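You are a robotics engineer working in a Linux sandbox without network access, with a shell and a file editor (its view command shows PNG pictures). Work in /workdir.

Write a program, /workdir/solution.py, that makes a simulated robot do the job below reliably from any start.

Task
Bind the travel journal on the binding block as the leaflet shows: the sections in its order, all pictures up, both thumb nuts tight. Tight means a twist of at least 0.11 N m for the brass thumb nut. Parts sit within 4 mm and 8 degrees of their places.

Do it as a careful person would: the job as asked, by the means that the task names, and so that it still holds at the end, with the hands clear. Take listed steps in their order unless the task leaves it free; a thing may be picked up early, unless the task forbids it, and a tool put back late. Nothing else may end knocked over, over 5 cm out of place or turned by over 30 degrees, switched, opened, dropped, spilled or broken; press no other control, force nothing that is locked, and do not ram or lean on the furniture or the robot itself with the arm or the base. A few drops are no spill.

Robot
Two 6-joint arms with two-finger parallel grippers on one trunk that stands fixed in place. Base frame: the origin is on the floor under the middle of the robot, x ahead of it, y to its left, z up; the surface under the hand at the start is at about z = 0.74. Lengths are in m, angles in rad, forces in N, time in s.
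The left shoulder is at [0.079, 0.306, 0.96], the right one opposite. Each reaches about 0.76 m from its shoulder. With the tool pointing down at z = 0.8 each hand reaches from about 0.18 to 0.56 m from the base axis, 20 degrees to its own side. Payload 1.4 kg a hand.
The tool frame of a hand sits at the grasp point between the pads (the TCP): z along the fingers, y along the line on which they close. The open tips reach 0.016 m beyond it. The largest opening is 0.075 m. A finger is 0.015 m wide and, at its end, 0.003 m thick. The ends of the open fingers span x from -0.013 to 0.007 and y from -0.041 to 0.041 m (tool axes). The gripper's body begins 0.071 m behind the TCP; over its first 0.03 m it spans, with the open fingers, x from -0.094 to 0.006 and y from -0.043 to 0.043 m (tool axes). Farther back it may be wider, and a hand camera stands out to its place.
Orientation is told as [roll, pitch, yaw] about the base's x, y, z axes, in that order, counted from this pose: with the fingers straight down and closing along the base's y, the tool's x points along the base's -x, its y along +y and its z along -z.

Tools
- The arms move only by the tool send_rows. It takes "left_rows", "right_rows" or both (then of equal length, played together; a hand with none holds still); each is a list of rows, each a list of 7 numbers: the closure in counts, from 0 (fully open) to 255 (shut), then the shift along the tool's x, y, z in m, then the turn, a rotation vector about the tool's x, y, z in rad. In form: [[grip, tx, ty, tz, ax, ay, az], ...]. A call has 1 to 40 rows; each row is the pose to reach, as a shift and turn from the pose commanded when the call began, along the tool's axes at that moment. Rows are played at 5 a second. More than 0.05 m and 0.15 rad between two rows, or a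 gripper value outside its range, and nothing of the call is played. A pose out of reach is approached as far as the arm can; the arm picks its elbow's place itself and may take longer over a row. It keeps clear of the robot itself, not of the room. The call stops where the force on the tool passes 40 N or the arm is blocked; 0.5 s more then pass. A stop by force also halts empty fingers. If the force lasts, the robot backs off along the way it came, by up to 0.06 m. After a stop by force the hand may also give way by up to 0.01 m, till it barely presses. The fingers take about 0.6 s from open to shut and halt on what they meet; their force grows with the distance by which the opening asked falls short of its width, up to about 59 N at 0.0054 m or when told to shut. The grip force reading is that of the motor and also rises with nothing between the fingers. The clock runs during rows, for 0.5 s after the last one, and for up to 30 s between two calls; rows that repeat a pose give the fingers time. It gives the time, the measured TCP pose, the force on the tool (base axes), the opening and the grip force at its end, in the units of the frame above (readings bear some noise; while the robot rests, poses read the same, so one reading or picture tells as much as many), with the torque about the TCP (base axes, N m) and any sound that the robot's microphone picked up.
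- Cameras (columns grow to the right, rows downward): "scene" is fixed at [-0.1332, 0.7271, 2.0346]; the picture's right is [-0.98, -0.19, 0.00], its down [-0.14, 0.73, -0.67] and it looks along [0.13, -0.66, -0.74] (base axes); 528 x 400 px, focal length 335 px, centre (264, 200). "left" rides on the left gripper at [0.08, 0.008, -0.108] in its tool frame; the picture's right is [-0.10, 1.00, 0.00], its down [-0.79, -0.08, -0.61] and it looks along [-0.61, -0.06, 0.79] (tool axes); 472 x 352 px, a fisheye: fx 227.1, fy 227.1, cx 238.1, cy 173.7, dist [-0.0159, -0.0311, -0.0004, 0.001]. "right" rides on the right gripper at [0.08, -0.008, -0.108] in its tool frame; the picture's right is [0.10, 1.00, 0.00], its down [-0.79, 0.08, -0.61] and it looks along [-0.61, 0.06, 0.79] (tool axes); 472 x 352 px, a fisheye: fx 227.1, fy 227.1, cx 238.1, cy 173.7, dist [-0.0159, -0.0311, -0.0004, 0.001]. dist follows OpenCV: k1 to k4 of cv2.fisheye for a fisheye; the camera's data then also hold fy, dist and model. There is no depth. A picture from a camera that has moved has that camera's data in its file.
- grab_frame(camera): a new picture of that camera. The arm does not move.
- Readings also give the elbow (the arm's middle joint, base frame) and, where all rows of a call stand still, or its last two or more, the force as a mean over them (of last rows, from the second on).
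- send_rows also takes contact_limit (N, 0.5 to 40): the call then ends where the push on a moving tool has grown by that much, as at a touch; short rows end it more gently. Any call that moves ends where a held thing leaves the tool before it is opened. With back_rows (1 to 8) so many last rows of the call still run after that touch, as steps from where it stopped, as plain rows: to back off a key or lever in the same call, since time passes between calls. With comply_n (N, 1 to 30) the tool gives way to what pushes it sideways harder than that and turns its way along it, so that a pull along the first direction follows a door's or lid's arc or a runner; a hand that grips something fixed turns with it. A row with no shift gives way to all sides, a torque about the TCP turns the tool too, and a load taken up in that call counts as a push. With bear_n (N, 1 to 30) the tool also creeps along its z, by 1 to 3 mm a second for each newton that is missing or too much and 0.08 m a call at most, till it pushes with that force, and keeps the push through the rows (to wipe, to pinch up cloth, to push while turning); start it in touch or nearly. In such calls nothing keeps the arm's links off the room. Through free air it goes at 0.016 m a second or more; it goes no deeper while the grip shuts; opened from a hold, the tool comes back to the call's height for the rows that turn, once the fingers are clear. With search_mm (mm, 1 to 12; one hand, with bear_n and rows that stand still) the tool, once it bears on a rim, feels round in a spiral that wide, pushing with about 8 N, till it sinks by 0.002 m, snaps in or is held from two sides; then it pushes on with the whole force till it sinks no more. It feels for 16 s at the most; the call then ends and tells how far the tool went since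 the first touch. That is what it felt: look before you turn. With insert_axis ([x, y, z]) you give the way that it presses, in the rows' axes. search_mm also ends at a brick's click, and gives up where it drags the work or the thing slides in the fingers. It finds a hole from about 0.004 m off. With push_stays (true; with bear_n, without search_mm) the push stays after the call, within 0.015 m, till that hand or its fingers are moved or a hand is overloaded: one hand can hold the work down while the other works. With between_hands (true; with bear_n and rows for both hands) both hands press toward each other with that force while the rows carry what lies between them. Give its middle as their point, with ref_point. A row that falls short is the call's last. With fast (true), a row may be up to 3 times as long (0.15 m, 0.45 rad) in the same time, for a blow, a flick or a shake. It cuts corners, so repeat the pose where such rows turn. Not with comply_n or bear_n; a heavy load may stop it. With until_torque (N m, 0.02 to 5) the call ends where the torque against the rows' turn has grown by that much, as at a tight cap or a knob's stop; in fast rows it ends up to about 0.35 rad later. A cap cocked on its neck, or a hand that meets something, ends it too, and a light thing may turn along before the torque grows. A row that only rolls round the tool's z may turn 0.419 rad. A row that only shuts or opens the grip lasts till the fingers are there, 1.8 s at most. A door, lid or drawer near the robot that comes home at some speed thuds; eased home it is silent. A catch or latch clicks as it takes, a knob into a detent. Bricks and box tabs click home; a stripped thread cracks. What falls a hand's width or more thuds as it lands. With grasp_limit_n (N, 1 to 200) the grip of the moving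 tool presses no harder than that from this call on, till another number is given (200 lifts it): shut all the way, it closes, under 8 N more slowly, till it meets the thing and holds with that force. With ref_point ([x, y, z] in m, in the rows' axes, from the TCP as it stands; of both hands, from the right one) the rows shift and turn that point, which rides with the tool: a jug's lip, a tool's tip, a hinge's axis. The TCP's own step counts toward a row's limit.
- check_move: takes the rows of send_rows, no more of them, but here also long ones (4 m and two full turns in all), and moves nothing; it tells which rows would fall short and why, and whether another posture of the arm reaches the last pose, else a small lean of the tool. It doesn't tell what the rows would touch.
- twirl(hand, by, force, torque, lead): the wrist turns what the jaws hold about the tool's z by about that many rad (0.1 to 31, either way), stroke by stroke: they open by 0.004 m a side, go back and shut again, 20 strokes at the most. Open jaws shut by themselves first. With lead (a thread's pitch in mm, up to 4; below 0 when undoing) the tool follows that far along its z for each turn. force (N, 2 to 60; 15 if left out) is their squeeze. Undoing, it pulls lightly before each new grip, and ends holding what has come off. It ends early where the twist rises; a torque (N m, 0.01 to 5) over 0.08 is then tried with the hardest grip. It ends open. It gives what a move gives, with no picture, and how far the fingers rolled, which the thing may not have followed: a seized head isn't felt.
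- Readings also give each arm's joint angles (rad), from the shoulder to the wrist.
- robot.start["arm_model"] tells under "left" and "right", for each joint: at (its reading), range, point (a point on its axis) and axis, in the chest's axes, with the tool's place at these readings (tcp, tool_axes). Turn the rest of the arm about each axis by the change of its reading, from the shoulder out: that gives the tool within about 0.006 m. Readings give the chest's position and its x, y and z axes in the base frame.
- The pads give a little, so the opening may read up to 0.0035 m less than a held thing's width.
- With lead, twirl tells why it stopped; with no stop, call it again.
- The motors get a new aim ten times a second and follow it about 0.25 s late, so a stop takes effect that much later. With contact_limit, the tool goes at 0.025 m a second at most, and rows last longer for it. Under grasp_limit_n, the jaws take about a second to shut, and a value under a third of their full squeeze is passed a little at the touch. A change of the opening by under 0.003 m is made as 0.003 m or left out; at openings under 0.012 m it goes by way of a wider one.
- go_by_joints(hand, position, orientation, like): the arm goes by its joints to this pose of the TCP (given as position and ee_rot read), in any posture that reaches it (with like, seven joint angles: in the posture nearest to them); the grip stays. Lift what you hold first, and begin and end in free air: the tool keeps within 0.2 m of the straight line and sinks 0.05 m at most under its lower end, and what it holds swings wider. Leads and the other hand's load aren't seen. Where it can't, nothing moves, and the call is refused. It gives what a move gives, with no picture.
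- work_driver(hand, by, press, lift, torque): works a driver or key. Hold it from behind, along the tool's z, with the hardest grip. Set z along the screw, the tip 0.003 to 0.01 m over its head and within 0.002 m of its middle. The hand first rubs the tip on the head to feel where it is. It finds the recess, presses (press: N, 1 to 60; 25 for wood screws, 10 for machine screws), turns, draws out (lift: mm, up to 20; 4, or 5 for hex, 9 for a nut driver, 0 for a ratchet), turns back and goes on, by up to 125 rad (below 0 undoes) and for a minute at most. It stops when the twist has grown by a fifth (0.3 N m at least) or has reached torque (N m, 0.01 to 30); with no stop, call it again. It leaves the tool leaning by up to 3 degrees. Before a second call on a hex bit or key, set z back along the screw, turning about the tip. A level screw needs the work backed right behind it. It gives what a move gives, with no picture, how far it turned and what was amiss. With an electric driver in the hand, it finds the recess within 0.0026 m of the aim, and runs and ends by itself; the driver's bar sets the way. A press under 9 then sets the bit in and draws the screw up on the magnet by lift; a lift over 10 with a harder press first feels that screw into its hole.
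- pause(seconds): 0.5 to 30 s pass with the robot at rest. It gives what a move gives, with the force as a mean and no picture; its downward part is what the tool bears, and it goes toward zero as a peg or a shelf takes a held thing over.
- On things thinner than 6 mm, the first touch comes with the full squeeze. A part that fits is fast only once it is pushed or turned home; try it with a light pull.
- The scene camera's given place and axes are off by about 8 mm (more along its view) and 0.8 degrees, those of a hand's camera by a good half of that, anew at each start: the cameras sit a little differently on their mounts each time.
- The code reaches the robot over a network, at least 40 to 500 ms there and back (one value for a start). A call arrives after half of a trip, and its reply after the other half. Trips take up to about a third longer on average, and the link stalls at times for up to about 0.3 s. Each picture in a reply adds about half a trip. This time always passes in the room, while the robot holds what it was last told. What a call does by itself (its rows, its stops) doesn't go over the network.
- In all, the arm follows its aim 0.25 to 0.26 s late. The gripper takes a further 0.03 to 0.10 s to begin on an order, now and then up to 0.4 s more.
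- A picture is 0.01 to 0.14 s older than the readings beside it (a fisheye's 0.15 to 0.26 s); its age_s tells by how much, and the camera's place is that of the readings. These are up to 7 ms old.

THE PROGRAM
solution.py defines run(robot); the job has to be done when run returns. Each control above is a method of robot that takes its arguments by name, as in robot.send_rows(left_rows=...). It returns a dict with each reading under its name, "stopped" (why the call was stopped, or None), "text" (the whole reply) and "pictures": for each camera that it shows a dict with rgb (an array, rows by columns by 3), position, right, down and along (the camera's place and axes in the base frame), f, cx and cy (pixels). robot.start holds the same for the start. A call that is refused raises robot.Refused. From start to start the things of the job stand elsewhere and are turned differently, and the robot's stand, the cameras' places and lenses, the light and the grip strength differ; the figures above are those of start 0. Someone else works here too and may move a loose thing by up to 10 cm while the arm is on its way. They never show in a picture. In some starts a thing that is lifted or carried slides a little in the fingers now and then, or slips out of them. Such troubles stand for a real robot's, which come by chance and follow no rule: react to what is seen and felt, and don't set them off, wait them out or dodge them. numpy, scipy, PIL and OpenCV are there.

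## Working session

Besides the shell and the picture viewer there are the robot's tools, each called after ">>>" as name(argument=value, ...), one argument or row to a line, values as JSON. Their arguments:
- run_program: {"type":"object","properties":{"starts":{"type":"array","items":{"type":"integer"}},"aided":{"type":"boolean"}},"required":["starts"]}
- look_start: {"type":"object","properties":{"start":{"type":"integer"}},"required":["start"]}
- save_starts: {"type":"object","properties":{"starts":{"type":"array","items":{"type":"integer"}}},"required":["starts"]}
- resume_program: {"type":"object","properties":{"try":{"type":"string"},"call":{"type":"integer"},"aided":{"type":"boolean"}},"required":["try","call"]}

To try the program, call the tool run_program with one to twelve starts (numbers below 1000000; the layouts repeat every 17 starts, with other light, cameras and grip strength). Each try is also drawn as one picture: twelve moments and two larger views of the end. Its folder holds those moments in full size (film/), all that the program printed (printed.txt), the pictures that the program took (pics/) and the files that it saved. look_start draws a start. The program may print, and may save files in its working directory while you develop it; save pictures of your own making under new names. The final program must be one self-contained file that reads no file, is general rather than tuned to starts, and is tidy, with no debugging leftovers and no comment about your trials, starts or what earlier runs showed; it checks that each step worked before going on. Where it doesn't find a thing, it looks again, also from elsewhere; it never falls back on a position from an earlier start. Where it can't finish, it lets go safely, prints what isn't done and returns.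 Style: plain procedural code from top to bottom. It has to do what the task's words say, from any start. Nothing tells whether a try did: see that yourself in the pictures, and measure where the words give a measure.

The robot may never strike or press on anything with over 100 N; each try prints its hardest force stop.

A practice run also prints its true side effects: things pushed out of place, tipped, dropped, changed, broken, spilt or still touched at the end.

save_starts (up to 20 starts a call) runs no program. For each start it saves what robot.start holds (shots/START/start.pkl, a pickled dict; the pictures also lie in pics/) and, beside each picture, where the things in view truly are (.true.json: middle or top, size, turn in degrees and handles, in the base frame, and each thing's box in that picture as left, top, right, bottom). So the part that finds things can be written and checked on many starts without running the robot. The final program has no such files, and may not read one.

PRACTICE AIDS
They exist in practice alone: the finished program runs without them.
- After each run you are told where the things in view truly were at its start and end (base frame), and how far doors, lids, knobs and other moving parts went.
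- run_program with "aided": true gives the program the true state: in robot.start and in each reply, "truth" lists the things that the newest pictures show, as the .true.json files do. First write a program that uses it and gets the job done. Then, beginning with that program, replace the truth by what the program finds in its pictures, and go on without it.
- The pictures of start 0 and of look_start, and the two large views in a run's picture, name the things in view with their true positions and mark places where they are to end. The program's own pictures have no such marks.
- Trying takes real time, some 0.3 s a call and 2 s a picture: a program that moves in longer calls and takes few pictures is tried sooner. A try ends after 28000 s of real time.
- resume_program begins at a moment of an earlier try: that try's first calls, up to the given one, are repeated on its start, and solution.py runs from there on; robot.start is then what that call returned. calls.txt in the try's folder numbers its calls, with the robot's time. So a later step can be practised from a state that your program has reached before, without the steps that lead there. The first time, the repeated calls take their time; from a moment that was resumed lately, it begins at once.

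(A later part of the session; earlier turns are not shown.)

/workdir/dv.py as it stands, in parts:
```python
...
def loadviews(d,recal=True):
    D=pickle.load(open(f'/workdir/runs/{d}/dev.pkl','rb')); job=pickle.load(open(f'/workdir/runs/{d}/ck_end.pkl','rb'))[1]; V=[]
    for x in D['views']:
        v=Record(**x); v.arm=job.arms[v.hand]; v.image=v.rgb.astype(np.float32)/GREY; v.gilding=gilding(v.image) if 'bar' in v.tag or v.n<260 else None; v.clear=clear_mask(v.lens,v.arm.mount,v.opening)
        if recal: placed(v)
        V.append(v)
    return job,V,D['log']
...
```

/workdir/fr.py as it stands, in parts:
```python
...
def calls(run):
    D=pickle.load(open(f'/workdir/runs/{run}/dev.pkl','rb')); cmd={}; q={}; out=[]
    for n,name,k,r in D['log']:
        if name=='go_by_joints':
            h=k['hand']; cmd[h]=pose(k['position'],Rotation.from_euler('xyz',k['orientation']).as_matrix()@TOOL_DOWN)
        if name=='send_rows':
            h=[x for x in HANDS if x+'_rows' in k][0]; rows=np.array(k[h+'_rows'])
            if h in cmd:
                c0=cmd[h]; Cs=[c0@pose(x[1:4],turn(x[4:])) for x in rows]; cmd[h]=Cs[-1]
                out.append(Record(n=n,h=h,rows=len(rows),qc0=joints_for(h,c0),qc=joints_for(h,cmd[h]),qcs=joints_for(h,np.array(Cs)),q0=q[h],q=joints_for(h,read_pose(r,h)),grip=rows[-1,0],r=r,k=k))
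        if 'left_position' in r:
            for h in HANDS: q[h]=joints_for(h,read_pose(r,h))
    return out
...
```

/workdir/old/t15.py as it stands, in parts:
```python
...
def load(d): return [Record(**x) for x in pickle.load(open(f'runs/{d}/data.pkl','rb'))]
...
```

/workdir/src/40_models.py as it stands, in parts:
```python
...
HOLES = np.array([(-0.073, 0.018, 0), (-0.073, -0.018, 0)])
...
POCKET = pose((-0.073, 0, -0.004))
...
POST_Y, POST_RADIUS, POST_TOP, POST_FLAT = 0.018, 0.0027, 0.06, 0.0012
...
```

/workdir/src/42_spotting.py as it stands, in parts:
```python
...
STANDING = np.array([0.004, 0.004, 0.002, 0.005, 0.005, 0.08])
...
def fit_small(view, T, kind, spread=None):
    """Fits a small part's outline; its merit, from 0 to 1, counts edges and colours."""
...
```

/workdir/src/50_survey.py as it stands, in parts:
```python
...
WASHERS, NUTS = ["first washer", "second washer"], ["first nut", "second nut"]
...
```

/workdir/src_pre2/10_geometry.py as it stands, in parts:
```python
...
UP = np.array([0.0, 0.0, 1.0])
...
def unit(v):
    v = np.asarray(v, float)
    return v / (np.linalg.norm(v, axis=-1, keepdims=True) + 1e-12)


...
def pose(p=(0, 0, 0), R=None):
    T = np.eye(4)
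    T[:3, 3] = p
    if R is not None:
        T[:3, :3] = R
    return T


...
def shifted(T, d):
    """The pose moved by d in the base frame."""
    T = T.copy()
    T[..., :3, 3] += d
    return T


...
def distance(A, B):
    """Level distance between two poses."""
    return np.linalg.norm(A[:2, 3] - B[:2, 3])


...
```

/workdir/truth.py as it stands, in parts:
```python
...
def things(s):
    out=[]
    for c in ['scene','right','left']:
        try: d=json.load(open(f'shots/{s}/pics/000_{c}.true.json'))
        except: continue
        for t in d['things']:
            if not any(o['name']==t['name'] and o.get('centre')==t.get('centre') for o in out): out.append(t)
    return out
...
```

>>> run_program(
  starts=[103,110,104,113],
  aided=true,
)

```text
start 103: the program ran to its end; ended at 2804 s after 1033 calls; force stops 0; side effects: none; picture: runs/047_start103/film.png
truly, at the start (base frame, m): binding block middle [0.421, 0.02, 0.755], turned -90.0 degrees; brass post bar middle [0.353, -0.402, 0.77], turned 85.0 degrees; black back cover middle [0.272, 0.005, 0.756], turned -85.0 degrees; purple journal section middle [0.388, -0.195, 0.756], turned -87.0 degrees; yellow journal section middle [0.295, 0.229, 0.756], turned -83.0 degrees; teal journal section middle [0.557, 0.262, 0.756], turned -83.0 degrees; red journal section middle [0.476, -0.19, 0.756], turned -87.0 degrees; green journal section middle [0.383, 0.24, 0.756], turned -83.0 degrees; pink journal section middle [0.564, -0.185, 0.756], turned -87.0 degrees; blue journal section middle [0.47, 0.251, 0.756], turned -83.0 degrees; orange journal section middle [0.3, -0.199, 0.756], turned -87.0 degrees; brown front cover middle [0.563, 0.039, 0.756], turned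 -85.0 degrees; leather washer middle [0.394, -0.33, 0.758], turned 90.0 degrees; leather washer middle [0.444, -0.33, 0.758], turned 90.0 degrees; brass thumb nut middle [0.516, -0.371, 0.748], turned -1.0 degrees; brass thumb nut middle [0.429, -0.415, 0.746], turned -68.0 degrees
truly, at the end (base frame, m): binding block middle [0.421, 0.02, 0.755], turned -90.0 degrees; black back cover middle [0.421, 0.02, 0.772], turned -90.0 degrees; purple journal section middle [0.42, 0.02, 0.775], turned -90.0 degrees; yellow journal section middle [0.421, 0.02, 0.779], turned -91.0 degrees; teal journal section middle [0.421, 0.02, 0.783], turned -91.0 degrees; red journal section middle [0.421, 0.02, 0.787], turned -91.0 degrees; green journal section middle [0.42, 0.02, 0.791], turned -90.0 degrees; pink journal section middle [0.42, 0.02, 0.795], turned -91.0 degrees; blue journal section middle [0.42, 0.02, 0.799], turned -91.0 degrees; orange journal section middle [0.42, 0.02, 0.803], turned -90.0 degrees; brown front cover middle [0.42, 0.02, 0.807], turned -90.0 degrees; leather washer middle [0.439, 0.093, 0.811], turned -179.0 degrees; leather washer middle [0.403, 0.093, 0.811], turned -24.0 degrees; brass thumb nut middle [0.403, 0.093, 0.82], turned -132.0 degrees; brass thumb nut middle [0.439, 0.093, 0.82], turned -4.0 degrees; red paint tube middle [0.325, -0.499, 0.75], turned -82.0 degrees
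truly, parts that move: white card box left side turns from 90 (shut) to 0 (open) degrees: 0 at the start, 0 to 0 on the way, 0 at the end; white card box left back ear turns from 90 (shut) to 0 (open) degrees: 0 at the start, 0 to 0 on the way, 0 at the end; white card box left lid wing turns from 90 (shut) to 0 (open) degrees: 0 at the start, 0 to 0 on the way, 0 at the end; white card box left front ear turns from 90 (shut) to 0 (open) degrees: -0 at the start, -0 to -0 on the way, -0 at the end
The journal is bound. The nuts took 0.32 and 0.25 N m, as read.
calls 1033 t 2804 pictures 213 mishaps 1

start 110: the program ran to its end; ended at 2724 s after 1143 calls; force stops 0; side effects: none; picture: runs/047_start110/film.png
truly, at the start (base frame, m): binding block middle [0.498, 0.091, 0.755], turned -84.0 degrees; brass post bar middle [0.492, -0.361, 0.77], turned 105.0 degrees; black back cover middle [0.369, 0.078, 0.756], turned -81.0 degrees; purple journal section middle [0.462, -0.132, 0.756], turned -95.0 degrees; yellow journal section middle [0.385, 0.349, 0.756], turned -99.0 degrees; teal journal section middle [0.646, 0.307, 0.756], turned -99.0 degrees; red journal section middle [0.549, -0.14, 0.756], turned -95.0 degrees; green journal section middle [0.472, 0.335, 0.756], turned -99.0 degrees; pink journal section middle [0.637, -0.148, 0.756], turned -95.0 degrees; blue journal section middle [0.559, 0.321, 0.756], turned -99.0 degrees; orange journal section middle [0.374, -0.124, 0.756], turned -95.0 degrees; brown front cover middle [0.615, 0.057, 0.756], turned -84.0 degrees; leather washer middle [0.486, -0.282, 0.758], turned 90.0 degrees; leather washer middle [0.536, -0.282, 0.758], turned 90.0 degrees; brass thumb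 nut middle [0.681, -0.3, 0.746], turned -8.0 degrees; drying rest middle [0.369, 0.078, 0.747], turned -81.0 degrees
truly, at the end (base frame, m): binding block middle [0.498, 0.091, 0.755], turned -84.0 degrees; black back cover middle [0.496, 0.091, 0.772], turned -85.0 degrees; purple journal section middle [0.496, 0.091, 0.775], turned -85.0 degrees; yellow journal section middle [0.497, 0.09, 0.779], turned -85.0 degrees; teal journal section middle [0.497, 0.09, 0.783], turned -85.0 degrees; red journal section middle [0.496, 0.09, 0.787], turned -85.0 degrees; green journal section middle [0.497, 0.09, 0.791], turned -85.0 degrees; pink journal section middle [0.497, 0.09, 0.795], turned -85.0 degrees; blue journal section middle [0.497, 0.09, 0.799], turned -85.0 degrees; orange journal section middle [0.496, 0.091, 0.803], turned -85.0 degrees; brown front cover middle [0.496, 0.091, 0.807], turned -85.0 degrees; leather washer middle [0.508, 0.165, 0.811], turned -116.0 degrees; leather washer middle [0.472, 0.163, 0.811], turned -5.0 degrees; brass thumb nut middle [0.472, 0.162, 0.82], turned -106.0 degrees; brass thumb nut middle [0.508, 0.165, 0.82], turned 50.0 degrees; red paint tube middle [0.425, -0.449, 0.75], turned -82.0 degrees
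truly, parts that move: white card box left front ear turns from 90 (shut) to 0 (open) degrees: -0 at the start, -0 to -0 on the way, -0 at the end; white card box inner wall turns from 90 (shut) to 0 (open) degrees: 0 at the start, 0 to 0 on the way, 0 at the end
The journal is bound. The nuts took 0.29 and 0.26 N m, as read.
calls 1143 t 2724 pictures 220 mishaps 1

start 104: the program ran to its end; ended at 2295 s after 962 calls; force stops 0; side effects: none; picture: runs/047_start104/film.png
truly, at the start (base frame, m): binding block middle [0.507, 0.015, 0.755], turned -97.0 degrees; brass post bar middle [0.347, -0.328, 0.77], turned -156.0 degrees; black back cover middle [0.361, 0.006, 0.756], turned -77.0 degrees; purple journal section middle [0.461, -0.195, 0.756], turned -90.0 degrees; yellow journal section middle [0.394, 0.313, 0.756], turned -107.0 degrees; teal journal section middle [0.646, 0.234, 0.756], turned -107.0 degrees; red journal section middle [0.549, -0.195, 0.756], turned -90.0 degrees; green journal section middle [0.478, 0.286, 0.756], turned -107.0 degrees; pink journal section middle [0.637, -0.195, 0.756], turned -90.0 degrees; blue journal section middle [0.562, 0.26, 0.756], turned -107.0 degrees; orange journal section middle [0.373, -0.195, 0.756], turned -90.0 degrees; brown front cover middle [0.634, 0.033, 0.756], turned -78.0 degrees; leather washer middle [0.518, -0.328, 0.758], turned 91.0 degrees; leather washer middle [0.568, -0.328, 0.758], turned 91.0 degrees; brass thumb nut middle [0.708, -0.383, 0.746], turned -103.0 degrees; brass thumb nut middle [0.402, -0.423, 0.746], turned 36.0 degrees
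truly, at the end (base frame, m): binding block middle [0.507, 0.015, 0.755], turned -96.0 degrees; brass post bar middle [0.514, 0.088, 0.796], turned 84.0 degrees; black back cover middle [0.506, 0.017, 0.772], turned -96.0 degrees; purple journal section middle [0.506, 0.017, 0.775], turned -96.0 degrees; yellow journal section middle [0.506, 0.017, 0.779], turned -96.0 degrees; teal journal section middle [0.506, 0.017, 0.783], turned -96.0 degrees; red journal section middle [0.506, 0.017, 0.787], turned -96.0 degrees; green journal section middle [0.506, 0.017, 0.791], turned -96.0 degrees; pink journal section middle [0.506, 0.017, 0.795], turned -96.0 degrees; blue journal section middle [0.505, 0.015, 0.799], turned -97.0 degrees; orange journal section middle [0.505, 0.015, 0.803], turned -97.0 degrees; brown front cover middle [0.505, 0.015, 0.807], turned -97.0 degrees; leather washer middle [0.533, 0.086, 0.811], turned 172.0 degrees; leather washer middle [0.496, 0.09, 0.811], turned -24.0 degrees; brass thumb nut middle [0.497, 0.09, 0.826], turned -171.0 degrees; brass thumb nut middle [0.533, 0.087, 0.82], turned 102.0 degrees
truly, parts that move: white card box left front ear turns from 90 (shut) to 0 (open) degrees: -0 at the start, -0 to -0 on the way, -0 at the end; white card box inner wall turns from 90 (shut) to 0 (open) degrees: 0 at the start, 0 to 0 on the way, 0 at the end; white card box left side turns from 90 (shut) to 0 (open) degrees: 0 at the start, 0 to 0 on the way, 0 at the end
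Stopped, as the fingers missed the first nut. Not done: the first nut tight; the second nut tight; the first nut tight; the second nut tight; the stack straight on the block.
calls 962 t 2295 pictures 283 mishaps 12

start 113: the program ran to its end; ended at 3074 s after 1174 calls; force stops 0; side effects: none; picture: runs/047_start113/film.png
truly, at the start (base frame, m): binding block middle [0.355, 0.092, 0.755], turned 98.0 degrees; brass post bar middle [0.554, -0.325, 0.778], turned 134.0 degrees; black back cover middle [0.221, 0.074, 0.756], turned -101.0 degrees; purple journal section middle [0.311, -0.137, 0.756], turned -95.0 degrees; yellow journal section middle [0.224, 0.306, 0.756], turned -82.0 degrees; teal journal section middle [0.485, 0.345, 0.756], turned -82.0 degrees; red journal section middle [0.398, -0.145, 0.756], turned -95.0 degrees; green journal section middle [0.311, 0.319, 0.756], turned -82.0 degrees; pink journal section middle [0.486, -0.153, 0.756], turned -95.0 degrees; blue journal section middle [0.398, 0.332, 0.756], turned -82.0 degrees; orange journal section middle [0.223, -0.13, 0.756], turned -95.0 degrees; brown front cover middle [0.482, 0.086, 0.756], turned -78.0 degrees; leather washer middle [0.425, -0.316, 0.758], turned 97.0 degrees; leather washer middle [0.475, -0.31, 0.758], turned 97.0 degrees; brass thumb nut middle [0.285, -0.249, 0.746], turned -85.0 degrees; drying rest middle [0.221, 0.074, 0.747], turned -101.0 degrees
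truly, at the end (base frame, m): binding block middle [0.355, 0.092, 0.755], turned 98.0 degrees; orange journal section middle [0.356, 0.091, 0.803], turned 98.0 degrees; brown front cover middle [0.357, 0.091, 0.807], turned 97.0 degrees; leather washer middle [0.347, 0.017, 0.811], turned 73.0 degrees; leather washer middle [0.383, 0.022, 0.811], turned 132.0 degrees; brass thumb nut middle [0.348, 0.017, 0.82], turned -49.0 degrees; brass thumb nut middle [0.383, 0.021, 0.82], turned 155.0 degrees; red paint tube middle [0.275, -0.449, 0.75], turned -82.0 degrees; yellow paint tube middle [0.35, -0.449, 0.75], turned -96.0 degrees; white card box left front ear middle [0.264, -0.581, 0.741], turned to -0.0 degrees (shut 90.0, open 0.0); drying rest middle [0.356, 0.325, 0.747], turned -82.0 degrees; white card box left side middle [0.358, -0.581, 0.741], turned to 0.0 degrees (shut 90.0, open 0.0); blue paint tube middle [0.425, -0.449, 0.75], turned -86.0 degrees; fittings board middle [0.435, -0.315, 0.749], turned -83.0 degrees; white card box left back ear middle [0.449, -0.581, 0.741], turned to 0.0 degrees (shut 90.0, open 0.0); white card box wall top middle [0.241, -0.7, 0.741], turned to -0.0 degrees (shut 90.0, open 0.0)
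truly, parts that move: white card box left side turns from 90 (shut) to 0 (open) degrees: 0 at the start, 0 to 0 on the way, 0 at the end; white card box left lid wing turns from 90 (shut) to 0 (open) degrees: 0 at the start, 0 to 0 on the way, 0 at the end; white card box left front ear turns from 90 (shut) to 0 (open) degrees: -0 at the start, -0 to -0 on the way, -0 at the end; white card box inner wall turns from 90 (shut) to 0 (open) degrees: 0 at the start, 0 to 0 on the way, 0 at the end; white card box left back ear turns from 90 (shut) to 0 (open) degrees: 0 at the start, 0 to 0 on the way, 0 at the end; white card box wall top turns from 90 (shut) to 0 (open) degrees: -0 at the start, -0 to -0 on the way, -0 at the end
The journal is bound. The nuts took 0.27 and 0.25 N m, as read.
calls 1174 t 3074 pictures 229 mishaps 3
```

```bash
cd /workdir; for s in 103 110 113; do echo == $s; grep "!!\|STOPPED\|## nuts\|lay_on_side\|take_off" runs/047_start$s/trace.txt | cut -c1-170 | sed 's/  */ /g'; done; echo == 104; awk '/checkpoint 13/{p=1} p' runs/047_start104/trace.txt | grep -v "settle\|fit_outline -> fit s[01]...  *v0.[1-5]" | cut -c1-150 | sed 's/  */ /g' | grep -n "!!\|STOPPED\|## \|lay_on_side\|take_off\|shut\|tighten\|plan_strokes\|fit_small" | tail -80
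```

```text
== 103
 340 872 lay_on_side first nut
 400 1052 ## nuts [([0.439, 0.093, 0.82], 180)]
 453 1197 ## nuts [([0.403, 0.093, 0.826], 0), ([0.439, 0.093, 0.82], 180)]
 698 1833 take_off L t0 -2.54..1.54 first nut [437.8 91.3 819.8] 1.54
 701 1837 !! tighten: the first nut does not get tight
 715 1876 lay_on_side first nut
 894 2419 ## nuts [([0.403, 0.093, 0.826], 0), ([0.439, 0.093, 0.82], 0)]
 989 2697 ## nuts [([0.403, 0.093, 0.82], 0), ([0.439, 0.093, 0.82], 0)]
1004 2732 ## nuts [([0.403, 0.093, 0.82], 0), ([0.439, 0.093, 0.82], 0)]
1015 2758 ## nuts [([0.403, 0.093, 0.82], 0), ([0.439, 0.093, 0.82], 0)]
== 110
 436 1020 lay_on_side first nut
 506 1196 ## nuts [([0.681, -0.3, 0.746], 0), ([0.508, 0.166, 0.82], 180)]
 549 1308 ## nuts [([0.472, 0.162, 0.826], 0), ([0.509, 0.165, 0.82], 180)]
 794 1852 take_off L t7 -2.39..1.63 first nut [507.8 163.5 819.8] 1.628
 798 1856 !! tighten: the first nut does not get tight
 813 1899 lay_on_side first nut
 993 2344 ## nuts [([0.473, 0.162, 0.826], 0), ([0.508, 0.165, 0.82], 0)]
1091 2618 ## nuts [([0.472, 0.162, 0.82], 0), ([0.508, 0.165, 0.82], 0)]
1105 2645 ## nuts [([0.473, 0.162, 0.82], 0), ([0.508, 0.165, 0.82], 0)]
1120 2677 ## nuts [([0.473, 0.162, 0.82], 0), ([0.508, 0.165, 0.82], 0)]
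== 113
 191 502 !! slide: the left arm was stopped: a pose was out of reach
 352 900 !! slide: the right arm was stopped: a pose was out of reach
 472 1198 lay_on_side first nut
 537 1382 ## nuts [([0.347, 0.018, 0.82], 180), ([0.685, -0.151, 0.746], 0)]
 601 1528 ## nuts [([0.347, 0.017, 0.82], 180), ([0.383, 0.022, 0.826], 0)]
 844 2144 take_off L t0 -2.82..1.32 first nut [345.5 16.2 819.8] 1.323
 847 2148 !! tighten: the first nut does not get tight
 860 2184 lay_on_side first nut
1025 2652 ## nuts [([0.347, 0.018, 0.82], 0), ([0.383, 0.022, 0.826], 0)]
1122 2954 ## nuts [([0.347, 0.017, 0.82], 0), ([0.383, 0.021, 0.82], 0)]
1139 2993 ## nuts [([0.347, 0.017, 0.82], 0), ([0.383, 0.021, 0.82], 0)]
1153 3023 ## nuts [([0.348, 0.017, 0.82], 0), ([0.383, 0.021, 0.82], 0)]
== 104
29: 590 1426 fit_small -> fit s0.29 v1.00 m0.14 <530.8 83.6 825.8 y-96.8 l0.0>
30: 592 1430 fit_small -> fit s0.34 v1.00 m0.09 <533.8 81.1 826.2 y-96.7 l0.0>
32: 595 1440 fit_small -> fit s0.50 v1.00 m0.45 <356.3 0.9 750.9 y62.7 l71.1>
33: 598 1452 fit_small -> fit s0.50 v1.00 m0.50 <355.8 3.8 749.7 y-0.0 l0.0>
37: 600 1459 fit_small -> fit s0.46 v1.00 m0.16 <354.0 2.8 751.5 y53.4 l90.0>
41: 603 1470 fit_small -> fit s0.86 v1.00 m0.29 <356.1 0.5 751.9 y-104.6 l90.0>
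42: 606 1482 fit_small -> fit s0.96 v1.00 m0.76 <355.3 4.0 750.7 y108.5 l90.0>
46: 608 1492 fit_small -> fit s0.58 v1.00 m0.58 <356.3 3.7 752.5 y139.1 l90.0>
49: 611 1501 shut -> 15.4
55: 623 1536 fit_small -> fit s0.82 v1.00 m0.81 <359.4 6.4 751.2 y-105.1 l0.0>
56: 626 1548 fit_small -> fit s0.92 v1.00 m0.92 <356.2 9.5 751.7 y-104.9 l0.0>
60: 628 1554 fit_small -> fit s0.92 v1.00 m0.92 <357.2 8.3 750.9 y-0.0 l0.0>
63: 632 1564 shut -> 15.0
77: 644 1588 fit_small -> fit s0.42 v1.00 m0.42 <531.1 87.6 825.6 y-96.8 l0.0>
78: 647 1594 fit_small -> fit s0.71 v1.00 m0.71 <527.6 85.7 824.2 y-96.4 l0.0>
79: 649 1600 fit_small -> fit s0.61 v1.00 m0.61 <531.2 89.5 825.5 y-96.4 l0.0>
80: 649 1600 !! put_nut: the first nut is not on its post
83: 653 1607 fit_small -> fit s0.37 v1.00 m0.24 <533.9 83.3 826.5 y-96.7 l0.0>
84: 655 1610 fit_small -> fit s0.63 v1.00 m0.63 <526.6 85.6 824.6 y-96.7 l0.0>
86: 657 1615 fit_small -> fit s0.00 v0.21 m0.00 <532.2 86.3 824.4 y0.0 l0.5>
87: 659 1620 fit_small -> fit s0.00 v0.37 m0.00 <532.2 86.3 824.4 y0.0 l0.5>
92: 701 1717 fit_small -> fit s0.64 v1.00 m0.64 <473.9 75.4 758.7 y-18.2 l89.9>
93: 703 1723 fit_small -> fit s0.42 v1.00 m0.29 <474.5 75.8 758.9 y-13.6 l89.9>
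94: 705 1729 fit_small -> fit s0.32 v1.00 m0.20 <477.5 74.1 759.7 y-21.2 l89.9>
96: 718 1751 !! put_nut: a pose is out of the left arm's reach
99: 722 1757 fit_small -> fit s0.21 v1.00 m0.09 <535.7 85.0 826.6 y-96.8 l0.0>
100: 724 1761 fit_small -> fit s0.68 v1.00 m0.68 <527.9 85.9 825.3 y-96.7 l0.0>
102: 767 1848 !! put_nut: a pose is out of the left arm's reach
105: 771 1854 fit_small -> fit s0.37 v1.00 m0.00 <532.1 84.2 825.7 y-96.7 l0.0>
106: 773 1857 fit_small -> fit s0.82 v1.00 m0.82 <527.3 85.2 824.5 y-96.6 l0.0>
109: 807 1932 fit_small -> fit s0.46 v1.00 m0.46 <472.7 72.8 759.9 y-102.8 l90.0>
110: 809 1938 fit_small -> fit s0.57 v1.00 m0.26 <466.3 75.1 758.4 y124.0 l90.0>
112: 821 1960 !! put_nut: a pose is out of the left arm's reach
115: 825 1966 fit_small -> fit s0.76 v1.00 m0.76 <530.7 86.9 828.1 y-96.8 l0.0>
116: 825 1966 ## nuts [([0.533, 0.086, 0.82], 180)]
117: 825 1966 ## checkpoint 14
120: 828 1976 fit_small -> fit s1.00 v1.00 m1.00 <704.6 -384.3 745.5 y0.1 l0.0>
121: 830 1982 fit_small -> fit s1.00 v1.00 m1.00 <704.0 -385.9 746.3 y0.1 l0.1>
126: 832 1988 fit_small -> fit s0.79 v1.00 m0.62 <702.7 -384.6 745.5 y-0.0 l0.0>
129: 835 1996 shut -> 15.4
136: 847 2029 fit_small -> fit s0.92 v1.00 m0.92 <357.8 7.8 750.6 y105.3 l0.0>
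139: 851 2038 shut -> 15.0
153: 865 2071 fit_small -> fit s0.89 v1.00 m0.89 <496.1 87.9 826.5 y-97.4 l0.0>
154: 865 2071 ## nuts [([0.497, 0.09, 0.826], 0), ([0.533, 0.086, 0.82], 180)]
155: 865 2071 ## checkpoint 15
165: 877 2102 shut -> 56.0
166: 879 2106 ## checkpoint 16
167: 879 2106 tighten first nut [-73. 18. 0.]
172: 882 2116 plan_strokes -> L t35 -1.57..0.71
173: 884 2121 fit_small -> fit s0.37 v1.00 m0.27 <529.8 84.7 826.0 y-96.8 l0.0>
174: 884 2121 !! tighten: the first nut is not to be seen on its post
176: 886 2125 tighten first nut [-73. 18. 0.]
181: 888 2129 plan_strokes -> L t35 -1.57..0.71
182: 890 2134 fit_small -> fit s0.53 v1.00 m0.42 <531.0 86.2 826.0 y-96.6 l0.0>
184: 894 2141 shut -> 14.7
189: 903 2170 shut -> 14.7
194: 912 2199 shut -> 0.0
195: 912 2199 !! grip_nut: the fingers missed the first nut
197: 914 2202 tighten first nut [-73. 18. 0.]
202: 917 2208 plan_strokes -> L t28 -1.45..0.59
203: 919 2213 fit_small -> fit s0.79 v1.00 m0.79 <525.6 82.3 825.2 y-96.6 l0.1>
205: 924 2221 shut -> 0.0
206: 924 2221 !! grip_nut: the fingers missed the first nut
208: 926 2224 tighten first nut [-73. 18. 0.]
213: 928 2229 plan_strokes -> L t28 -1.45..0.59
214: 930 2234 fit_small -> fit s0.79 v1.00 m0.79 <526.7 84.2 825.3 y-96.7 l0.1>
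216: 935 2242 shut -> 0.0
217: 935 2242 !! grip_nut: the fingers missed the first nut
219: 937 2245 tighten first nut [-73. 18. 0.]
224: 939 2250 plan_strokes -> L t28 -1.45..0.59
225: 942 2255 fit_small -> fit s0.79 v1.00 m0.79 <525.9 83.6 825.2 y-96.6 l0.1>
227: 947 2264 shut -> 1.0
228: 947 2264 !! grip_nut: the fingers missed the first nut
230: 949 2267 tighten first nut [-73. 18. 0.]
235: 951 2272 plan_strokes -> L t28 -1.45..0.59
236: 953 2276 fit_small -> fit s0.68 v1.00 m0.68 <524.6 83.0 825.2 y-96.9 l0.1>
238: 958 2285 shut -> 0.6
239: 958 2285 !! grip_nut: the fingers missed the first nut
242: 962 2295 ## checkpoint 17
243: 962 2295 ## checkpoint end
```

```bash
cd /workdir; grep -n "^def distance" -A3 src/*.py; grep -n "^def fit_small" -A22 src/*.py; grep -n "^STANDING" src/*.py; grep -n "def loadviews" -A22 dv.py; ls -l --time-style=full-iso runs/043_start10[2-9]/trace.txt runs/043_start11*/trace.txt runs/043_start102/solution.py runs/047*/trace.txt runs/047_start103/solution.py| cut -c30-
```

```text
src/10_geometry.py:98:def distance(A, B):
src/10_geometry.py-99-    """Level distance between two poses."""
src/10_geometry.py-100-    return np.linalg.norm(A[:2, 3] - B[:2, 3])
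src/10_geometry.py-101-
src/42_spotting.py:153:def fit_small(view, T, kind, spread=None):
src/42_spotting.py-154-    """Fits a small part's outline; its merit, from 0 to 1, counts edges and colours."""
src/42_spotting.py-155-    if spread is None:
src/42_spotting.py-156-        spread = np.r_[STANDING[:5], 0.3] if is_lying(T) and kind != "bar" else STANDING
src/42_spotting.py-157-    scale, fits = view.lens.f / np.linalg.norm(T[:3, 3] - view.T[:3, 3]), []
src/42_spotting.py-158-    for shown in [view] + [gilded(view)] * (kind == "bar" and bool(lean_of(T) > 0.25)):
src/42_spotting.py-159-        fit = fit_outline(shown, T, outline_of(kind), spread, (max(0.004 * scale, 3), max(0.0025 * scale, 2.5), 2, 2))
src/42_spotting.py-160-        fit.merit = fit.support * material_fit(shown, fit.T, kind) * min(fit.seen / 0.8, 1) if fit.count else 0.0
src/42_spotting.py-161-        fits.append(fit)
src/42_spotting.py-162-    return max(fits, key=lambda fit: fit.merit)
src/42_spotting.py-163-
src/42_spotting.py-164-
src/42_spotting.py-165-def spot_small(view, kind):
src/42_spotting.py-166-    """All that looks like a bar, a nut or a washer in a picture, the likeliest first."""
src/42_spotting.py-167-    found = []
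src/42_spotting.py-168-    for fit in sorted((fit_small(view, T, kind) for T in small_guesses(view, kind)), key=lambda fit: -fit.merit):
src/42_spotting.py-169-        if fit.merit > 0.3 and all(distance(fit.T, other.T) > 0.012 for other in found):
src/42_spotting.py-170-            found.append(fit)
src/42_spotting.py-171-    return found
src/42_spotting.py-172-
src/42_spotting.py-173-
src/42_spotting.py-174-def slid_to(view, T, z):
src/42_spotting.py-175-    """The pose moved along the line of sight to this height."""
src/42_spotting.py:12:STANDING = np.array([0.004, 0.004, 0.002, 0.005, 0.005, 0.08])
101:def loadviews(d,recal=True):
102-    D=pickle.load(open(f'/workdir/runs/{d}/dev.pkl','rb')); job=pickle.load(open(f'/workdir/runs/{d}/ck_end.pkl','rb'))[1]; V=[]
103-    for x in D['views']:
104-        v=Record(**x); v.arm=job.arms[v.hand]; v.image=v.rgb.astype(np.float32)/GREY; v.gilding=gilding(v.image) if 'bar' in v.tag or v.n<260 else None; v.clear=clear_mask(v.lens,v.arm.mount,v.opening)
105-        if recal: placed(v)
106-        V.append(v)
107-    return job,V,D['log']
108-def mm(T): return np.round(np.r_[T[:3,3]*1000,np.degrees(yaw_of(T))],1)
109-def show(V,out='v/a.png',cols=3,sc=1.2):
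110-    ims=[]
111-    for v in V:
112-        im=cv2.resize(np.ascontiguousarray(v.rgb[::-1,::-1,::-1]),None,fx=sc,fy=sc,interpolation=cv2.INTER_CUBIC)
113-        cv2.putText(im,f'{v.n} {v.hand[0]} {v.tag}',(3,14),0,0.45,(0,255,255),1); ims.append(im)
114-    sheet(ims,out,cols)
115-def all_truth(job):
116-    out=[]
117-    for T in [job.robot.start.get('truth')]+[v['truth'] for v in job.robot.views]:
118-        for t in T or []:
119-            if 'centre' in t and not any(o['name']==t['name'] and np.linalg.norm(np.subtract(o['centre'],t['centre']))<0.004 for o in out): out.append(t)
120-    return out
121-def report(job):
122-    T=truth_poses(all_truth(job))
123-    print('errors',job.errors[:15]*1e3,job.errors[15:]*1e3,len(job.sightings))
38 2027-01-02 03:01:24.961101404 +0000 runs/043_start102/solution.py
02 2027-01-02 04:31:17.194311656 +0000 runs/043_start102/trace.txt
24 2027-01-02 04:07:53.371897550 +0000 runs/043_start103/trace.txt
62 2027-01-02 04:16:23.004800121 +0000 runs/043_start104/trace.txt
87 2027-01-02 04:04:44.395724584 +0000 runs/043_start105/trace.txt
14 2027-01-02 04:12:29.443294958 +0000 runs/043_start106/trace.txt
12 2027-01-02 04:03:15.437355296 +0000 runs/043_start107/trace.txt
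01 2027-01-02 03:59:23.767652942 +0000 runs/043_start108/trace.txt
75 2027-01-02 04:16:08.000251833 +0000 runs/043_start109/trace.txt
13 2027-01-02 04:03:09.207584583 +0000 runs/043_start110/trace.txt
41 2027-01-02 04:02:16.218732684 +0000 runs/043_start111/trace.txt
65 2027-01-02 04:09:28.661538783 +0000 runs/043_start112/trace.txt
15 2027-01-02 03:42:49.297590978 +0000 runs/043_start113/trace.txt
49 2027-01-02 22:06:35.616726797 +0000 runs/047_start103/solution.py
96 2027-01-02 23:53:32.121063761 +0000 runs/047_start103/trace.txt
16 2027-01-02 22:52:55.759250106 +0000 runs/047_start104/trace.txt
04 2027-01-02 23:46:13.585042796 +0000 runs/047_start110/trace.txt
60 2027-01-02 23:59:21.572574262 +0000 runs/047_start113/trace.txt
```

```bash
cd /workdir && cat > t62.py <<'E'
import dv,sys,glob,os
from dv import *
for run in sys.argv[1:]:
    if not os.path.exists(f'runs/{run}/dev.pkl'): continue
    job,V,log=loadviews(run,False); L=open(f'runs/{run}/trace.txt').read().splitlines(); out=[]
    calls={int(l.split()[0]) for l in L if 'fit_small' in l and l.split()[0].isdigit() and 815<float(l.split('<')[1].split()[2])<835}
    for v in V:
        if v.n not in calls or 'nut' not in v.tag: continue
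        name=v.tag.split(':')[1]; T=v.things['block']@pose(HOLES[NUTS.index(name)]+(0,0,POCKET[2,3]+POST_TOP))
        sp=STANDING*(1,1,0.2,1,1,1) if v.tag.startswith('tighten') else None
        fits=[fit_small(v,shifted(T,-UP*d),'nut',sp) for d in (0,0.006)]
        ray=unit(T[:3,3]-v.T[:3,3])
        tr=[(round(t['centre'][2]*1e3)) for t in v.truth or [] if 'nut' in t['name'] and np.hypot(*(np.array(t['centre'][:2])-T[:2,3]))<0.01]
        out.append(f"{v.n}{v.tag[:2]}{tr if v.truth else ''} a{np.degrees(np.arccos(-ray[2])):.0f} "+'/'.join(f"m{f.merit:.2f} d{distance(f.T,T)*1e3:.1f} z{(f.T[2,3]-T[2,3])*1e3:.0f}" for f in fits))
    print(run[4:],' | '.join(out),flush=True)
E
export OMP_NUM_THREADS=1; (python t62.py 047_start104 047_start103 047_start110 047_start113 > /tmp/a.txt 2>&1 & python t62.py 043_start102 043_start104 043_start109 044_start117 044_start119 044_start121 044_start126 044_start115 043_start113 > /tmp/b.txt 2>&1; wait); cat /tmp/a.txt | tr '|' '\n'; cat /tmp/b.txt | tr '|' '\n'
```

```text
start104 590lo[] a49 m0.10 d2.7 z-0/m0.10 d3.0 z-7 
 592lo[] a48 m0.09 d3.7 z0/m0.13 d4.6 z-6 
 644ch[820] a49 m0.74 d5.4 z-2/m0.79 d2.0 z-5 
 647lo[820] a49 m0.71 d5.4 z-2/m0.79 d2.2 z-5 
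 649lo[820] a48 m0.61 d5.2 z-0/m0.61 d0.2 z-5 
 653lo[820] a48 m0.23 d1.9 z-0/m0.82 d4.1 z-3 
 655lo[820] a48 m0.61 d6.2 z-1/m0.63 d2.7 z-5 
 657lo[820] a48 m0.66 d4.4 z-1/m0.61 d0.6 z-5 
 659lo[820] a49 m0.74 d6.5 z-0/m0.70 d3.2 z-3 
 722lo[820] a50 m0.09 d2.9 z1/m0.03 d1.5 z-5 
 724lo[820] a48 m0.68 d5.0 z-1/m0.63 d2.6 z-4 
 771lo[820] a50 m0.00 d0.8 z-0/m0.04 d2.4 z-5 
 773lo[820] a48 m0.82 d5.5 z-2/m0.87 d2.0 z-5 
 825lo[820] a50 m0.76 d3.0 z2/m0.66 d1.4 z-1 
 865ch[826] a30 m0.89 d1.3 z1/m0.24 d0.6 z-5 
 884ti[820] a58 m0.26 d2.9 z0/m0.51 d2.5 z-6 
 890ti[820] a58 m0.42 d2.2 z0/m0.43 d1.9 z-6 
 919ti[820] a51 m0.76 d8.4 z-0/m0.84 d1.4 z-6 
 930ti[820] a50 m0.82 d6.8 z-0/m0.89 d2.7 z-6 
 942ti[820] a52 m0.74 d7.7 z-0/m0.79 d2.3 z-6 
 953ti[820] a51 m0.71 d9.1 z-0/m0.84 d2.7 z-6
start103 356lo[] a25 m0.09 d2.4 z1/m0.14 d3.4 z-6 
 358lo[] a25 m0.08 d4.2 z-1/m0.05 d2.1 z-6 
 400ch[820] a31 m0.74 d3.0 z1/m0.79 d0.6 z-3 
 453ch[826] a31 m0.92 d1.4 z4/m0.22 d0.3 z-5 
 467ti[820] a30 m0.84 d3.3 z0/m0.87 d0.4 z-6 
 733lo[] a25 m0.12 d2.9 z0/m0.13 d2.9 z-7 
 735lo[] a25 m0.07 d4.4 z0/m0.03 d2.9 z-5 
 794ch[826] a31 m0.89 d0.6 z2/m0.79 d1.3 z-1 
 799ti[826] a30 m0.95 d0.7 z0/m0.68 d4.4 z-6 
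 899ti[826] a30 m0.89 d1.0 z0/m0.66 d4.8 z-6 
 994ti[820] a31 m0.82 d3.7 z0/m0.74 d0.3 z-6 
 1008ti[820] a31 m0.95 d2.3 z0/m0.87 d2.2 z-6
start110 456lo[] a38 m0.08 d2.9 z-1/m0.05 d2.4 z-6 
 458lo[] a26 m0.09 d2.1 z0/m0.10 d3.9 z-6 
 506ch[820] a32 m0.71 d2.9 z-1/m0.74 d1.1 z-5 
 549ch[826] a32 m0.95 d1.3 z2/m0.82 d1.9 z-2 
 566ti[820] a37 m0.79 d4.3 z-0/m0.89 d1.1 z-6 
 831lo[] a38 m0.03 d0.7 z-0/m0.06 d1.7 z-7 
 833lo[] a26 m0.07 d3.0 z0/m0.08 d3.6 z-6 
 886ch[826] a32 m0.84 d0.2 z2/m0.34 d0.7 z-4 
 891ti[826] a37 m0.92 d0.2 z0/m0.63 d5.2 z-6 
 998ti[826] a31 m0.92 d0.5 z0/m0.71 d4.6 z-6 
 1096ti[820] a39 m0.92 d5.3 z-0/m0.92 d0.5 z-6 
 1109ti[820] a33 m0.94 d3.7 z-0/m0.87 d0.3 z-6
start113 490lo[] a25 m0.15 d1.9 z1/m0.00 d3.0 z-6 
 492lo[] a26 m0.11 d2.2 z0/m0.08 d1.6 z-6 
 537ch[820] a31 m0.84 d3.4 z1/m0.79 d0.9 z-4 
 601ch[826] a29 m0.72 d0.7 z3/m0.07 d0.9 z-4 
 616ti[820] a31 m0.82 d3.2 z-0/m0.76 d0.6 z-6 
 878lo[] a25 m0.12 d1.3 z-0/m0.09 d3.6 z-6 
 880lo[] a26 m0.08 d1.9 z-0/m0.04 d2.1 z-6 
 923ch[826] a29 m0.95 d1.4 z4/m0.00 d3.2 z-6 
 929ti[826] a30 m0.87 d1.0 z0/m0.35 d1.2 z-6 
 1032ti[826] a28 m0.82 d1.2 z0/m0.63 d3.9 z-6 
 1129ti[820] a32 m0.92 d3.5 z-0/m0.79 d0.9 z-6 
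 1144ti[820] a31 m0.89 d3.3 z-0/m0.76 d0.9 z-6
start102 555ch a23 m0.84 d1.6 z0/m0.74 d1.6 z-4 
 603ch a21 m0.82 d1.0 z2/m0.68 d1.8 z-4 
 625ti a58 m0.82 d4.4 z0/m0.23 d2.9 z-6 
 812ti a53 m0.74 d6.2 z0/m0.22 d3.3 z-6 
 966ti a58 m0.52 d4.4 z-0/m0.52 d6.8 z-6 
 986ti a55 m0.82 d3.2 z-0/m0.64 d6.2 z-6
start104 551ch a23 m0.15 d0.8 z-0/m0.15 d1.4 z-5 
 553lo a48 m0.89 d1.8 z-0/m0.44 d2.6 z-5 
 556lo a49 m0.84 d0.6 z1/m0.19 d1.8 z-6 
 607ch a31 m0.89 d1.1 z-0/m0.87 d3.6 z-4 
 626ti a52 m0.84 d1.5 z-0/m0.40 d5.3 z-6 
 764ti a46 m0.89 d1.4 z0/m0.74 d8.1 z-6 
 874ti a52 m0.80 d7.3 z-0/m0.71 d0.7 z-6 
 887ti a41 m0.82 d4.3 z-0/m0.84 d1.1 z-6
start109 480ch a20 m0.76 d0.7 z-1/m0.71 d2.4 z-5 
 529ch a30 m0.87 d0.2 z1/m0.24 d0.8 z-6 
 547ti a55 m1.00 d0.9 z0/m0.30 d5.3 z-6 
 705ti a35 m0.84 d2.2 z0/m0.27 d1.9 z-6 
 805ti a54 m0.75 d5.2 z-0/m0.73 d4.1 z-6 
 818ti a36 m0.89 d3.8 z-0/m0.85 d2.2 z-6
start117 456ch a21 m0.79 d0.3 z2/m0.71 d2.5 z-2 
 496ch a30 m0.84 d0.8 z0/m0.71 d2.8 z-4 
 515ti a51 m0.85 d1.1 z0/m0.48 d4.9 z-6 
 666ti a39 m0.76 d1.5 z0/m0.58 d6.6 z-6 
 759ti a56 m0.34 d1.6 z0/m0.72 d0.6 z-6 
 775ti a37 m0.97 d4.8 z0/m0.83 d0.7 z-6
start119 481ch a22 m0.71 d2.7 z2/m0.63 d1.8 z-4 
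 527ch a21 m0.74 d0.6 z2/m0.55 d2.4 z-4 
 546ti a58 m0.56 d5.2 z0/m0.30 d1.8 z-6 
 719ti a52 m0.82 d6.9 z0/m0.34 d4.2 z-6 
 868ti a62 m0.63 d6.3 z-0/m0.51 d6.3 z-6 
 883ti a45 m0.89 d2.2 z-0/m0.74 d5.7 z-6
start121 522ch a23 m1.00 d4.2 z3/m0.26 d1.1 z-6 
 574ch a30 m0.08 d1.8 z0/m0.05 d3.9 z-7 
 577lo a37 m0.11 d0.8 z-0/m0.10 d5.1 z-6 
 579lo a37 m0.05 d0.9 z-0/m0.10 d8.1 z-4 
 583lo a36 m0.07 d2.1 z1/m0.05 d4.8 z-7 
 585lo a37 m0.09 d1.0 z-0/m0.12 d3.9 z-7 
 587lo a36 m0.06 d2.6 z-0/m0.10 d2.7 z-7 
 608ch a31 m0.08 d1.6 z0/m0.02 d5.2 z-6 
 611lo a38 m0.07 d3.1 z1/m0.07 d1.2 z-7 
 613lo a37 m0.03 d0.6 z-1/m0.05 d4.9 z-6 
 617lo a36 m0.05 d0.7 z-0/m0.03 d1.4 z-6 
 619lo a37 m0.10 d0.8 z0/m0.09 d4.4 z-6 
 621lo a35 m0.11 d1.9 z0/m0.09 d2.9 z-6 
 623lo a36 m0.09 d2.6 z-0/m0.08 d3.5 z-7 
 625lo a37 m0.09 d4.2 z0/m0.07 d6.8 z-5 
 627pi a16 m0.07 d1.7 z-0/m0.00 d1.3 z-6 
 644ch a20 m0.82 d0.2 z0/m0.74 d2.5 z-5 
 662ti a53 m0.89 d1.1 z0/m0.39 d5.4 z-6 
 803ti a45 m0.92 d1.0 z0/m0.68 d7.4 z-6 
 926ti a52 m0.88 d6.7 z-0/m0.84 d1.1 z-6 
 938ti a41 m0.84 d4.1 z-0/m0.82 d1.5 z-6
start126 504ch a23 m0.82 d0.8 z1/m0.61 d3.4 z-4 
 545ch a30 m0.95 d0.4 z2/m0.23 d0.6 z-5 
 566ti a57 m0.78 d1.7 z0/m0.24 d0.9 z-6 
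 717ti a44 m0.87 d2.0 z0/m0.32 d2.4 z-6 
 831ti a56 m0.10 d6.7 z0/m0.94 d3.3 z-6 
 844ti a38 m0.89 d4.2 z0/m0.79 d1.3 z-6
start115 470ch a30 m0.71 d0.4 z2/m0.26 d0.3 z-6 
 521ch a30 m0.87 d0.1 z1/m0.84 d2.4 z-3 
 536ti a39 m0.89 d2.0 z0/m0.25 d3.0 z-6 
 730ti a36 m0.92 d1.4 z0/m0.25 d2.2 z-6 
 832ti a43 m0.79 d4.1 z-0/m0.82 d1.7 z-6 
 851ti a38 m0.55 d4.4 z-0/m0.57 d1.5 z-6
start113 532ch a29 m0.82 d1.9 z4/m0.15 d1.3 z-5 
 536lo a28 m0.92 d1.2 z3/m0.92 d3.0 z-2 
 539lo a25 m0.95 d0.3 z5/m0.22 d1.0 z-5 
 543lo a23 m0.95 d0.5 z5/m0.25 d0.5 z-5 
 546lo a25 m0.92 d1.7 z1/m0.84 d2.1 z-3 
 548lo a25 m0.95 d2.2 z2/m0.95 d0.1 z-2
```

```bash
cd /workdir && awk '/checkpoint 14/{p=1} /checkpoint 15/{p=0} p' runs/044_start121/trace.txt | cut -c1-120 | sed 's/  */ /g' | grep -v "s0.[0-3]. v1.00 m0.[01]" | awk '{printf "%s | ", $0; if (NR%2==0) print ""}'; python - <<'E'
import pickle,sys
sys.path.insert(0,'/workdir'); import dv
D=pickle.load(open('runs/044_start121/dev.pkl','rb'))
print([(v['n'],v['tag'][:9]) for v in D['views'] if 555<v['n']<650])
E
```

```text
 522 1378 ## checkpoint 14 |  522 1378 put_nut second nut [-73. -18. 0.] | 
 522 1378 inspect_small second nut |  525 1389 fit_small -> fit s0.97 v1.00 m0.97 <703.7 -384.7 745.2 y0.1 l0.1> | 
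 527 1396 fit_small -> fit s0.97 v1.00 m0.97 <703.1 -386.0 745.7 y0.2 l0.1> |  527 1396 inspect_small -> True | 
 527 1396 plan_move -> R c5.0 p[0. 0. 0.] t37 r0 y-15 |  527 1396 plan_move -> R c2.9 p[0. 0. 0.] t43 r0 y-15 via<359.4 6.0 755.5 y105.0 l0.0> | 
 527 1396 pick second nut R c2.9 p[0. 0. 0.] t43 r0 y-15 via<359.4 6.0 755.5 y105.0 l0.0> |  529 1402 fit_small -> fit s0.89 v1.00 m0.56 <700.8 -383.9 744.8 y0.2 l0.0> | 
 529 1402 see second nut -> <700.8 -383.9 744.8 y0.2 l0.0> |  530 1406 feel_floor -> <702.1 -384.1 744.3 y0.2 l0.0> | 
 533 1412 settle -> 0.5511 |  534 1414 shut -> 15.4 | 
 536 1416 see_held -> 0.00103 |  536 1416 pick -> True | 
 536 1416 put_down  |  539 1427 see_held -> 0.001714 | 
 542 1435 plan_move -> L c0.3 p[0. 0. 0.] t0 r0 y-60 |  542 1435 pick second nut L c0.3 p[0. 0. 0.] t0 r0 y-60 | 
 547 1449 fit_small -> fit s0.47 v1.00 m0.30 <358.6 8.5 750.8 y104.9 l0.0> |  547 1449 see second nut -> None | 
 547 1449 pick -> False |  547 1449 inspect_small second nut | 
 553 1473 fit_small -> fit s0.89 v1.00 m0.89 <359.1 13.4 751.3 y0.0 l0.0> |  553 1473 inspect_small -> True | 
 553 1473 plan_move -> L c0.3 p[0. 0. 0.] t0 r0 y-0 |  553 1473 pick second nut L c0.3 p[0. 0. 0.] t0 r0 y-0 | 
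 555 1478 fit_small -> fit s0.95 v1.00 m0.95 <358.3 13.2 750.8 y0.4 l0.0> |  555 1478 see second nut -> <358.3 13.2 750.8 y0.4 l0.0> | 
 556 1482 feel_floor -> <358.2 13.3 750.9 y0.4 l0.0> |  557 1485 settle -> 0.4555 | 
 558 1488 shut -> 15.0 |  560 1490 see_held -> 0.0001145 | 
 560 1490 pick -> True |  560 1490 feel_nut L . | 
 563 1501 too_high -> 0.004167 |  563 1501 see_held -> 0.0004749 | 
 565 1506 see_held -> 0.0001848 |  565 1506 fit_outline -> fit s0.98 v0.34 m0.00 <506.4 13.6 771.0 y-96.7 l0.7> | 
 565 1506 fit_outline -> fit s0.98 v0.33 m0.00 <506.5 13.6 770.9 y-96.7 l0.1> |  565 1506 see block 0.12 -> <506.5 13.6 770.9 y-96.7 l0.0> | 
 565 1506 fit_outline -> fit s0.56 v1.00 m0.00 <514.6 86.7 767.0 y-95.8 l0.1> |  565 1506 look_at_block -> (,<506.1 14.4 770.6 y-96.7 l0.0>) | 
 570 1515 settle -> 0.5113 |  571 1518 too_high -> -0.00415 | 
 571 1518 too_high -> -0.00415 |  579 1534 !! put_nut: the second nut is not on its post | 
 579 1534 free_hands  |  581 1539 put_nut second nut [-73. -18. 0.] | 
 585 1546 inspect_small second nut |  587 1551 fit_small -> fit s0.00 v0.58 m0.00 <495.6 89.5 829.0 y89.8 l0.3> | 
 589 1557 fit_small -> fit s0.97 v1.00 m0.97 <414.1 61.0 748.0 y0.2 l0.0> |  589 1557 inspect_small -> True | 
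 589 1557 plan_move -> L c0.3 p[0. 0. 0.] t0 r0 y60 |  589 1557 pick second nut L c0.3 p[0. 0. 0.] t0 r0 y60 | 
 591 1564 fit_small -> fit s0.92 v1.00 m0.92 <414.8 60.5 746.9 y-0.0 l0.1> |  591 1564 see second nut -> <414.8 60.5 746.9 y-0.0 l0.1> | 
 592 1568 feel_floor -> <415.2 61.1 745.5 y-0.0 l0.1> |  593 1571 settle -> 0.769 | 
 594 1573 shut -> 15.0 |  596 1576 see_held -> 0.0002438 | 
 596 1576 pick -> True |  596 1576 feel_nut L . | 
 599 1585 too_high -> 0.003204 |  599 1585 see_held -> 0.0001422 | 
 601 1590 see_held -> 0.0002659 |  601 1590 fit_outline -> fit s0.95 v0.23 m0.00 <506.4 13.8 770.6 y-96.8 l0.6> | 
 601 1590 fit_outline -> fit s0.95 v0.24 m0.00 <506.5 13.7 770.4 y-96.7 l0.1> |  601 1590 see block 0.12 -> <506.5 13.7 770.4 y-96.7 l0.0> | 
 601 1590 fit_outline -> fit s0.50 v1.00 m0.00 <515.5 86.7 766.4 y-96.7 l0.1> |  601 1590 look_at_block -> (,<506.5 13.7 770.4 y-96.7 l0.0>) | 
 604 1596 settle -> 0.7265 |  605 1599 too_high -> -0.00395 | 
 605 1599 too_high -> -0.00395 |  613 1616 !! put_nut: the second nut is not on its post | 
 613 1616 free_hands  |  615 1620 put_nut second nut [-73. -18. 0.] | 
 619 1627 inspect_small second nut |  621 1632 fit_small -> fit s0.52 v0.71 m0.23 <491.2 85.8 829.2 y30.0 l0.2> | 
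 623 1637 fit_small -> fit s0.00 v0.13 m0.00 <495.5 88.6 829.0 y29.9 l0.2> |  625 1642 fit_small -> fit s0.84 v1.00 m0.84 <489.9 62.9 816.9 y-0.3 l0.0> | 
 625 1642 inspect_small -> True |  625 1642 plan_move -> L c0.6 p[0. 0. 0.] t-10 r0 y-135 | 
 625 1642 pick second nut L c0.6 p[0. 0. 0.] t-10 r0 y-135 |  627 1649 fit_small -> fit s0.95 v1.00 m0.68 <489.6 63.3 815.6 y-1.1 l0.0> | 
 627 1649 see second nut -> <489.6 63.3 815.6 y-1.1 l0.0> |  628 1652 feel_floor -> <489.1 62.9 814.0 y-1.1 l0.0> | 
 629 1656 settle -> 0.5692 |  630 1658 shut -> 14.7 | 
 632 1660 see_held -> 0 |  632 1660 pick -> True | 
 632 1660 feel_nut L . |  635 1668 too_high -> 0.003455 | 
 635 1668 see_held -> 0.002075 |  637 1672 see_held -> 0 | 
 637 1672 fit_outline -> fit s1.00 v0.38 m0.00 <505.8 13.9 768.8 y-96.8 l0.1> |  637 1672 fit_outline -> fit s1.00 v0.38 m0.00 <505.8 14.0 769.0 y-96.8 l0.0> | 
 637 1672 see block 0.12 -> <505.8 14.0 769.0 y-96.8 l0.0> |  637 1672 fit_outline -> fit s0.75 v1.00 m0.00 <514.2 86.3 765.1 y-97.4 l0.0> | 
 637 1672 look_at_block -> (,<505.8 14.0 769.4 y-96.8 l0.0>) |  640 1679 settle -> 0.4319 | 
 641 1682 too_high -> -0.006384 |  641 1682 too_high -> -0.006384 | 
 644 1685 fit_small -> fit s0.82 v1.00 m0.82 <496.8 89.0 826.1 y-97.8 l0.0> | [(560, 'pick:seco'), (563, 'feel_heig'), (565, 'look_at_b'), (574, 'checking_'), (577, 'look_at:s'), (579, 'look_at:s'), (583, 'look_at:s'), (585, 'look_at:s'), (587, 'look_at:s'), (589, 'look_at:s'), (591, 'pick:seco'), (596, 'pick:seco'), (599, 'feel_heig'), (601, 'look_at_b'), (608, 'checking_'), (611, 'look_at:s'), (613, 'look_at:s'), (617, 'look_at:s'), (619, 'look_at:s'), (621, 'look_at:s'), (623, 'look_at:s'), (625, 'look_at:s'), (627, 'pick:seco'), (632, 'pick:seco'), (635, 'feel_heig'), (637, 'look_at_b'), (644, 'checking_'),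 (647, 'look_at:')]
```

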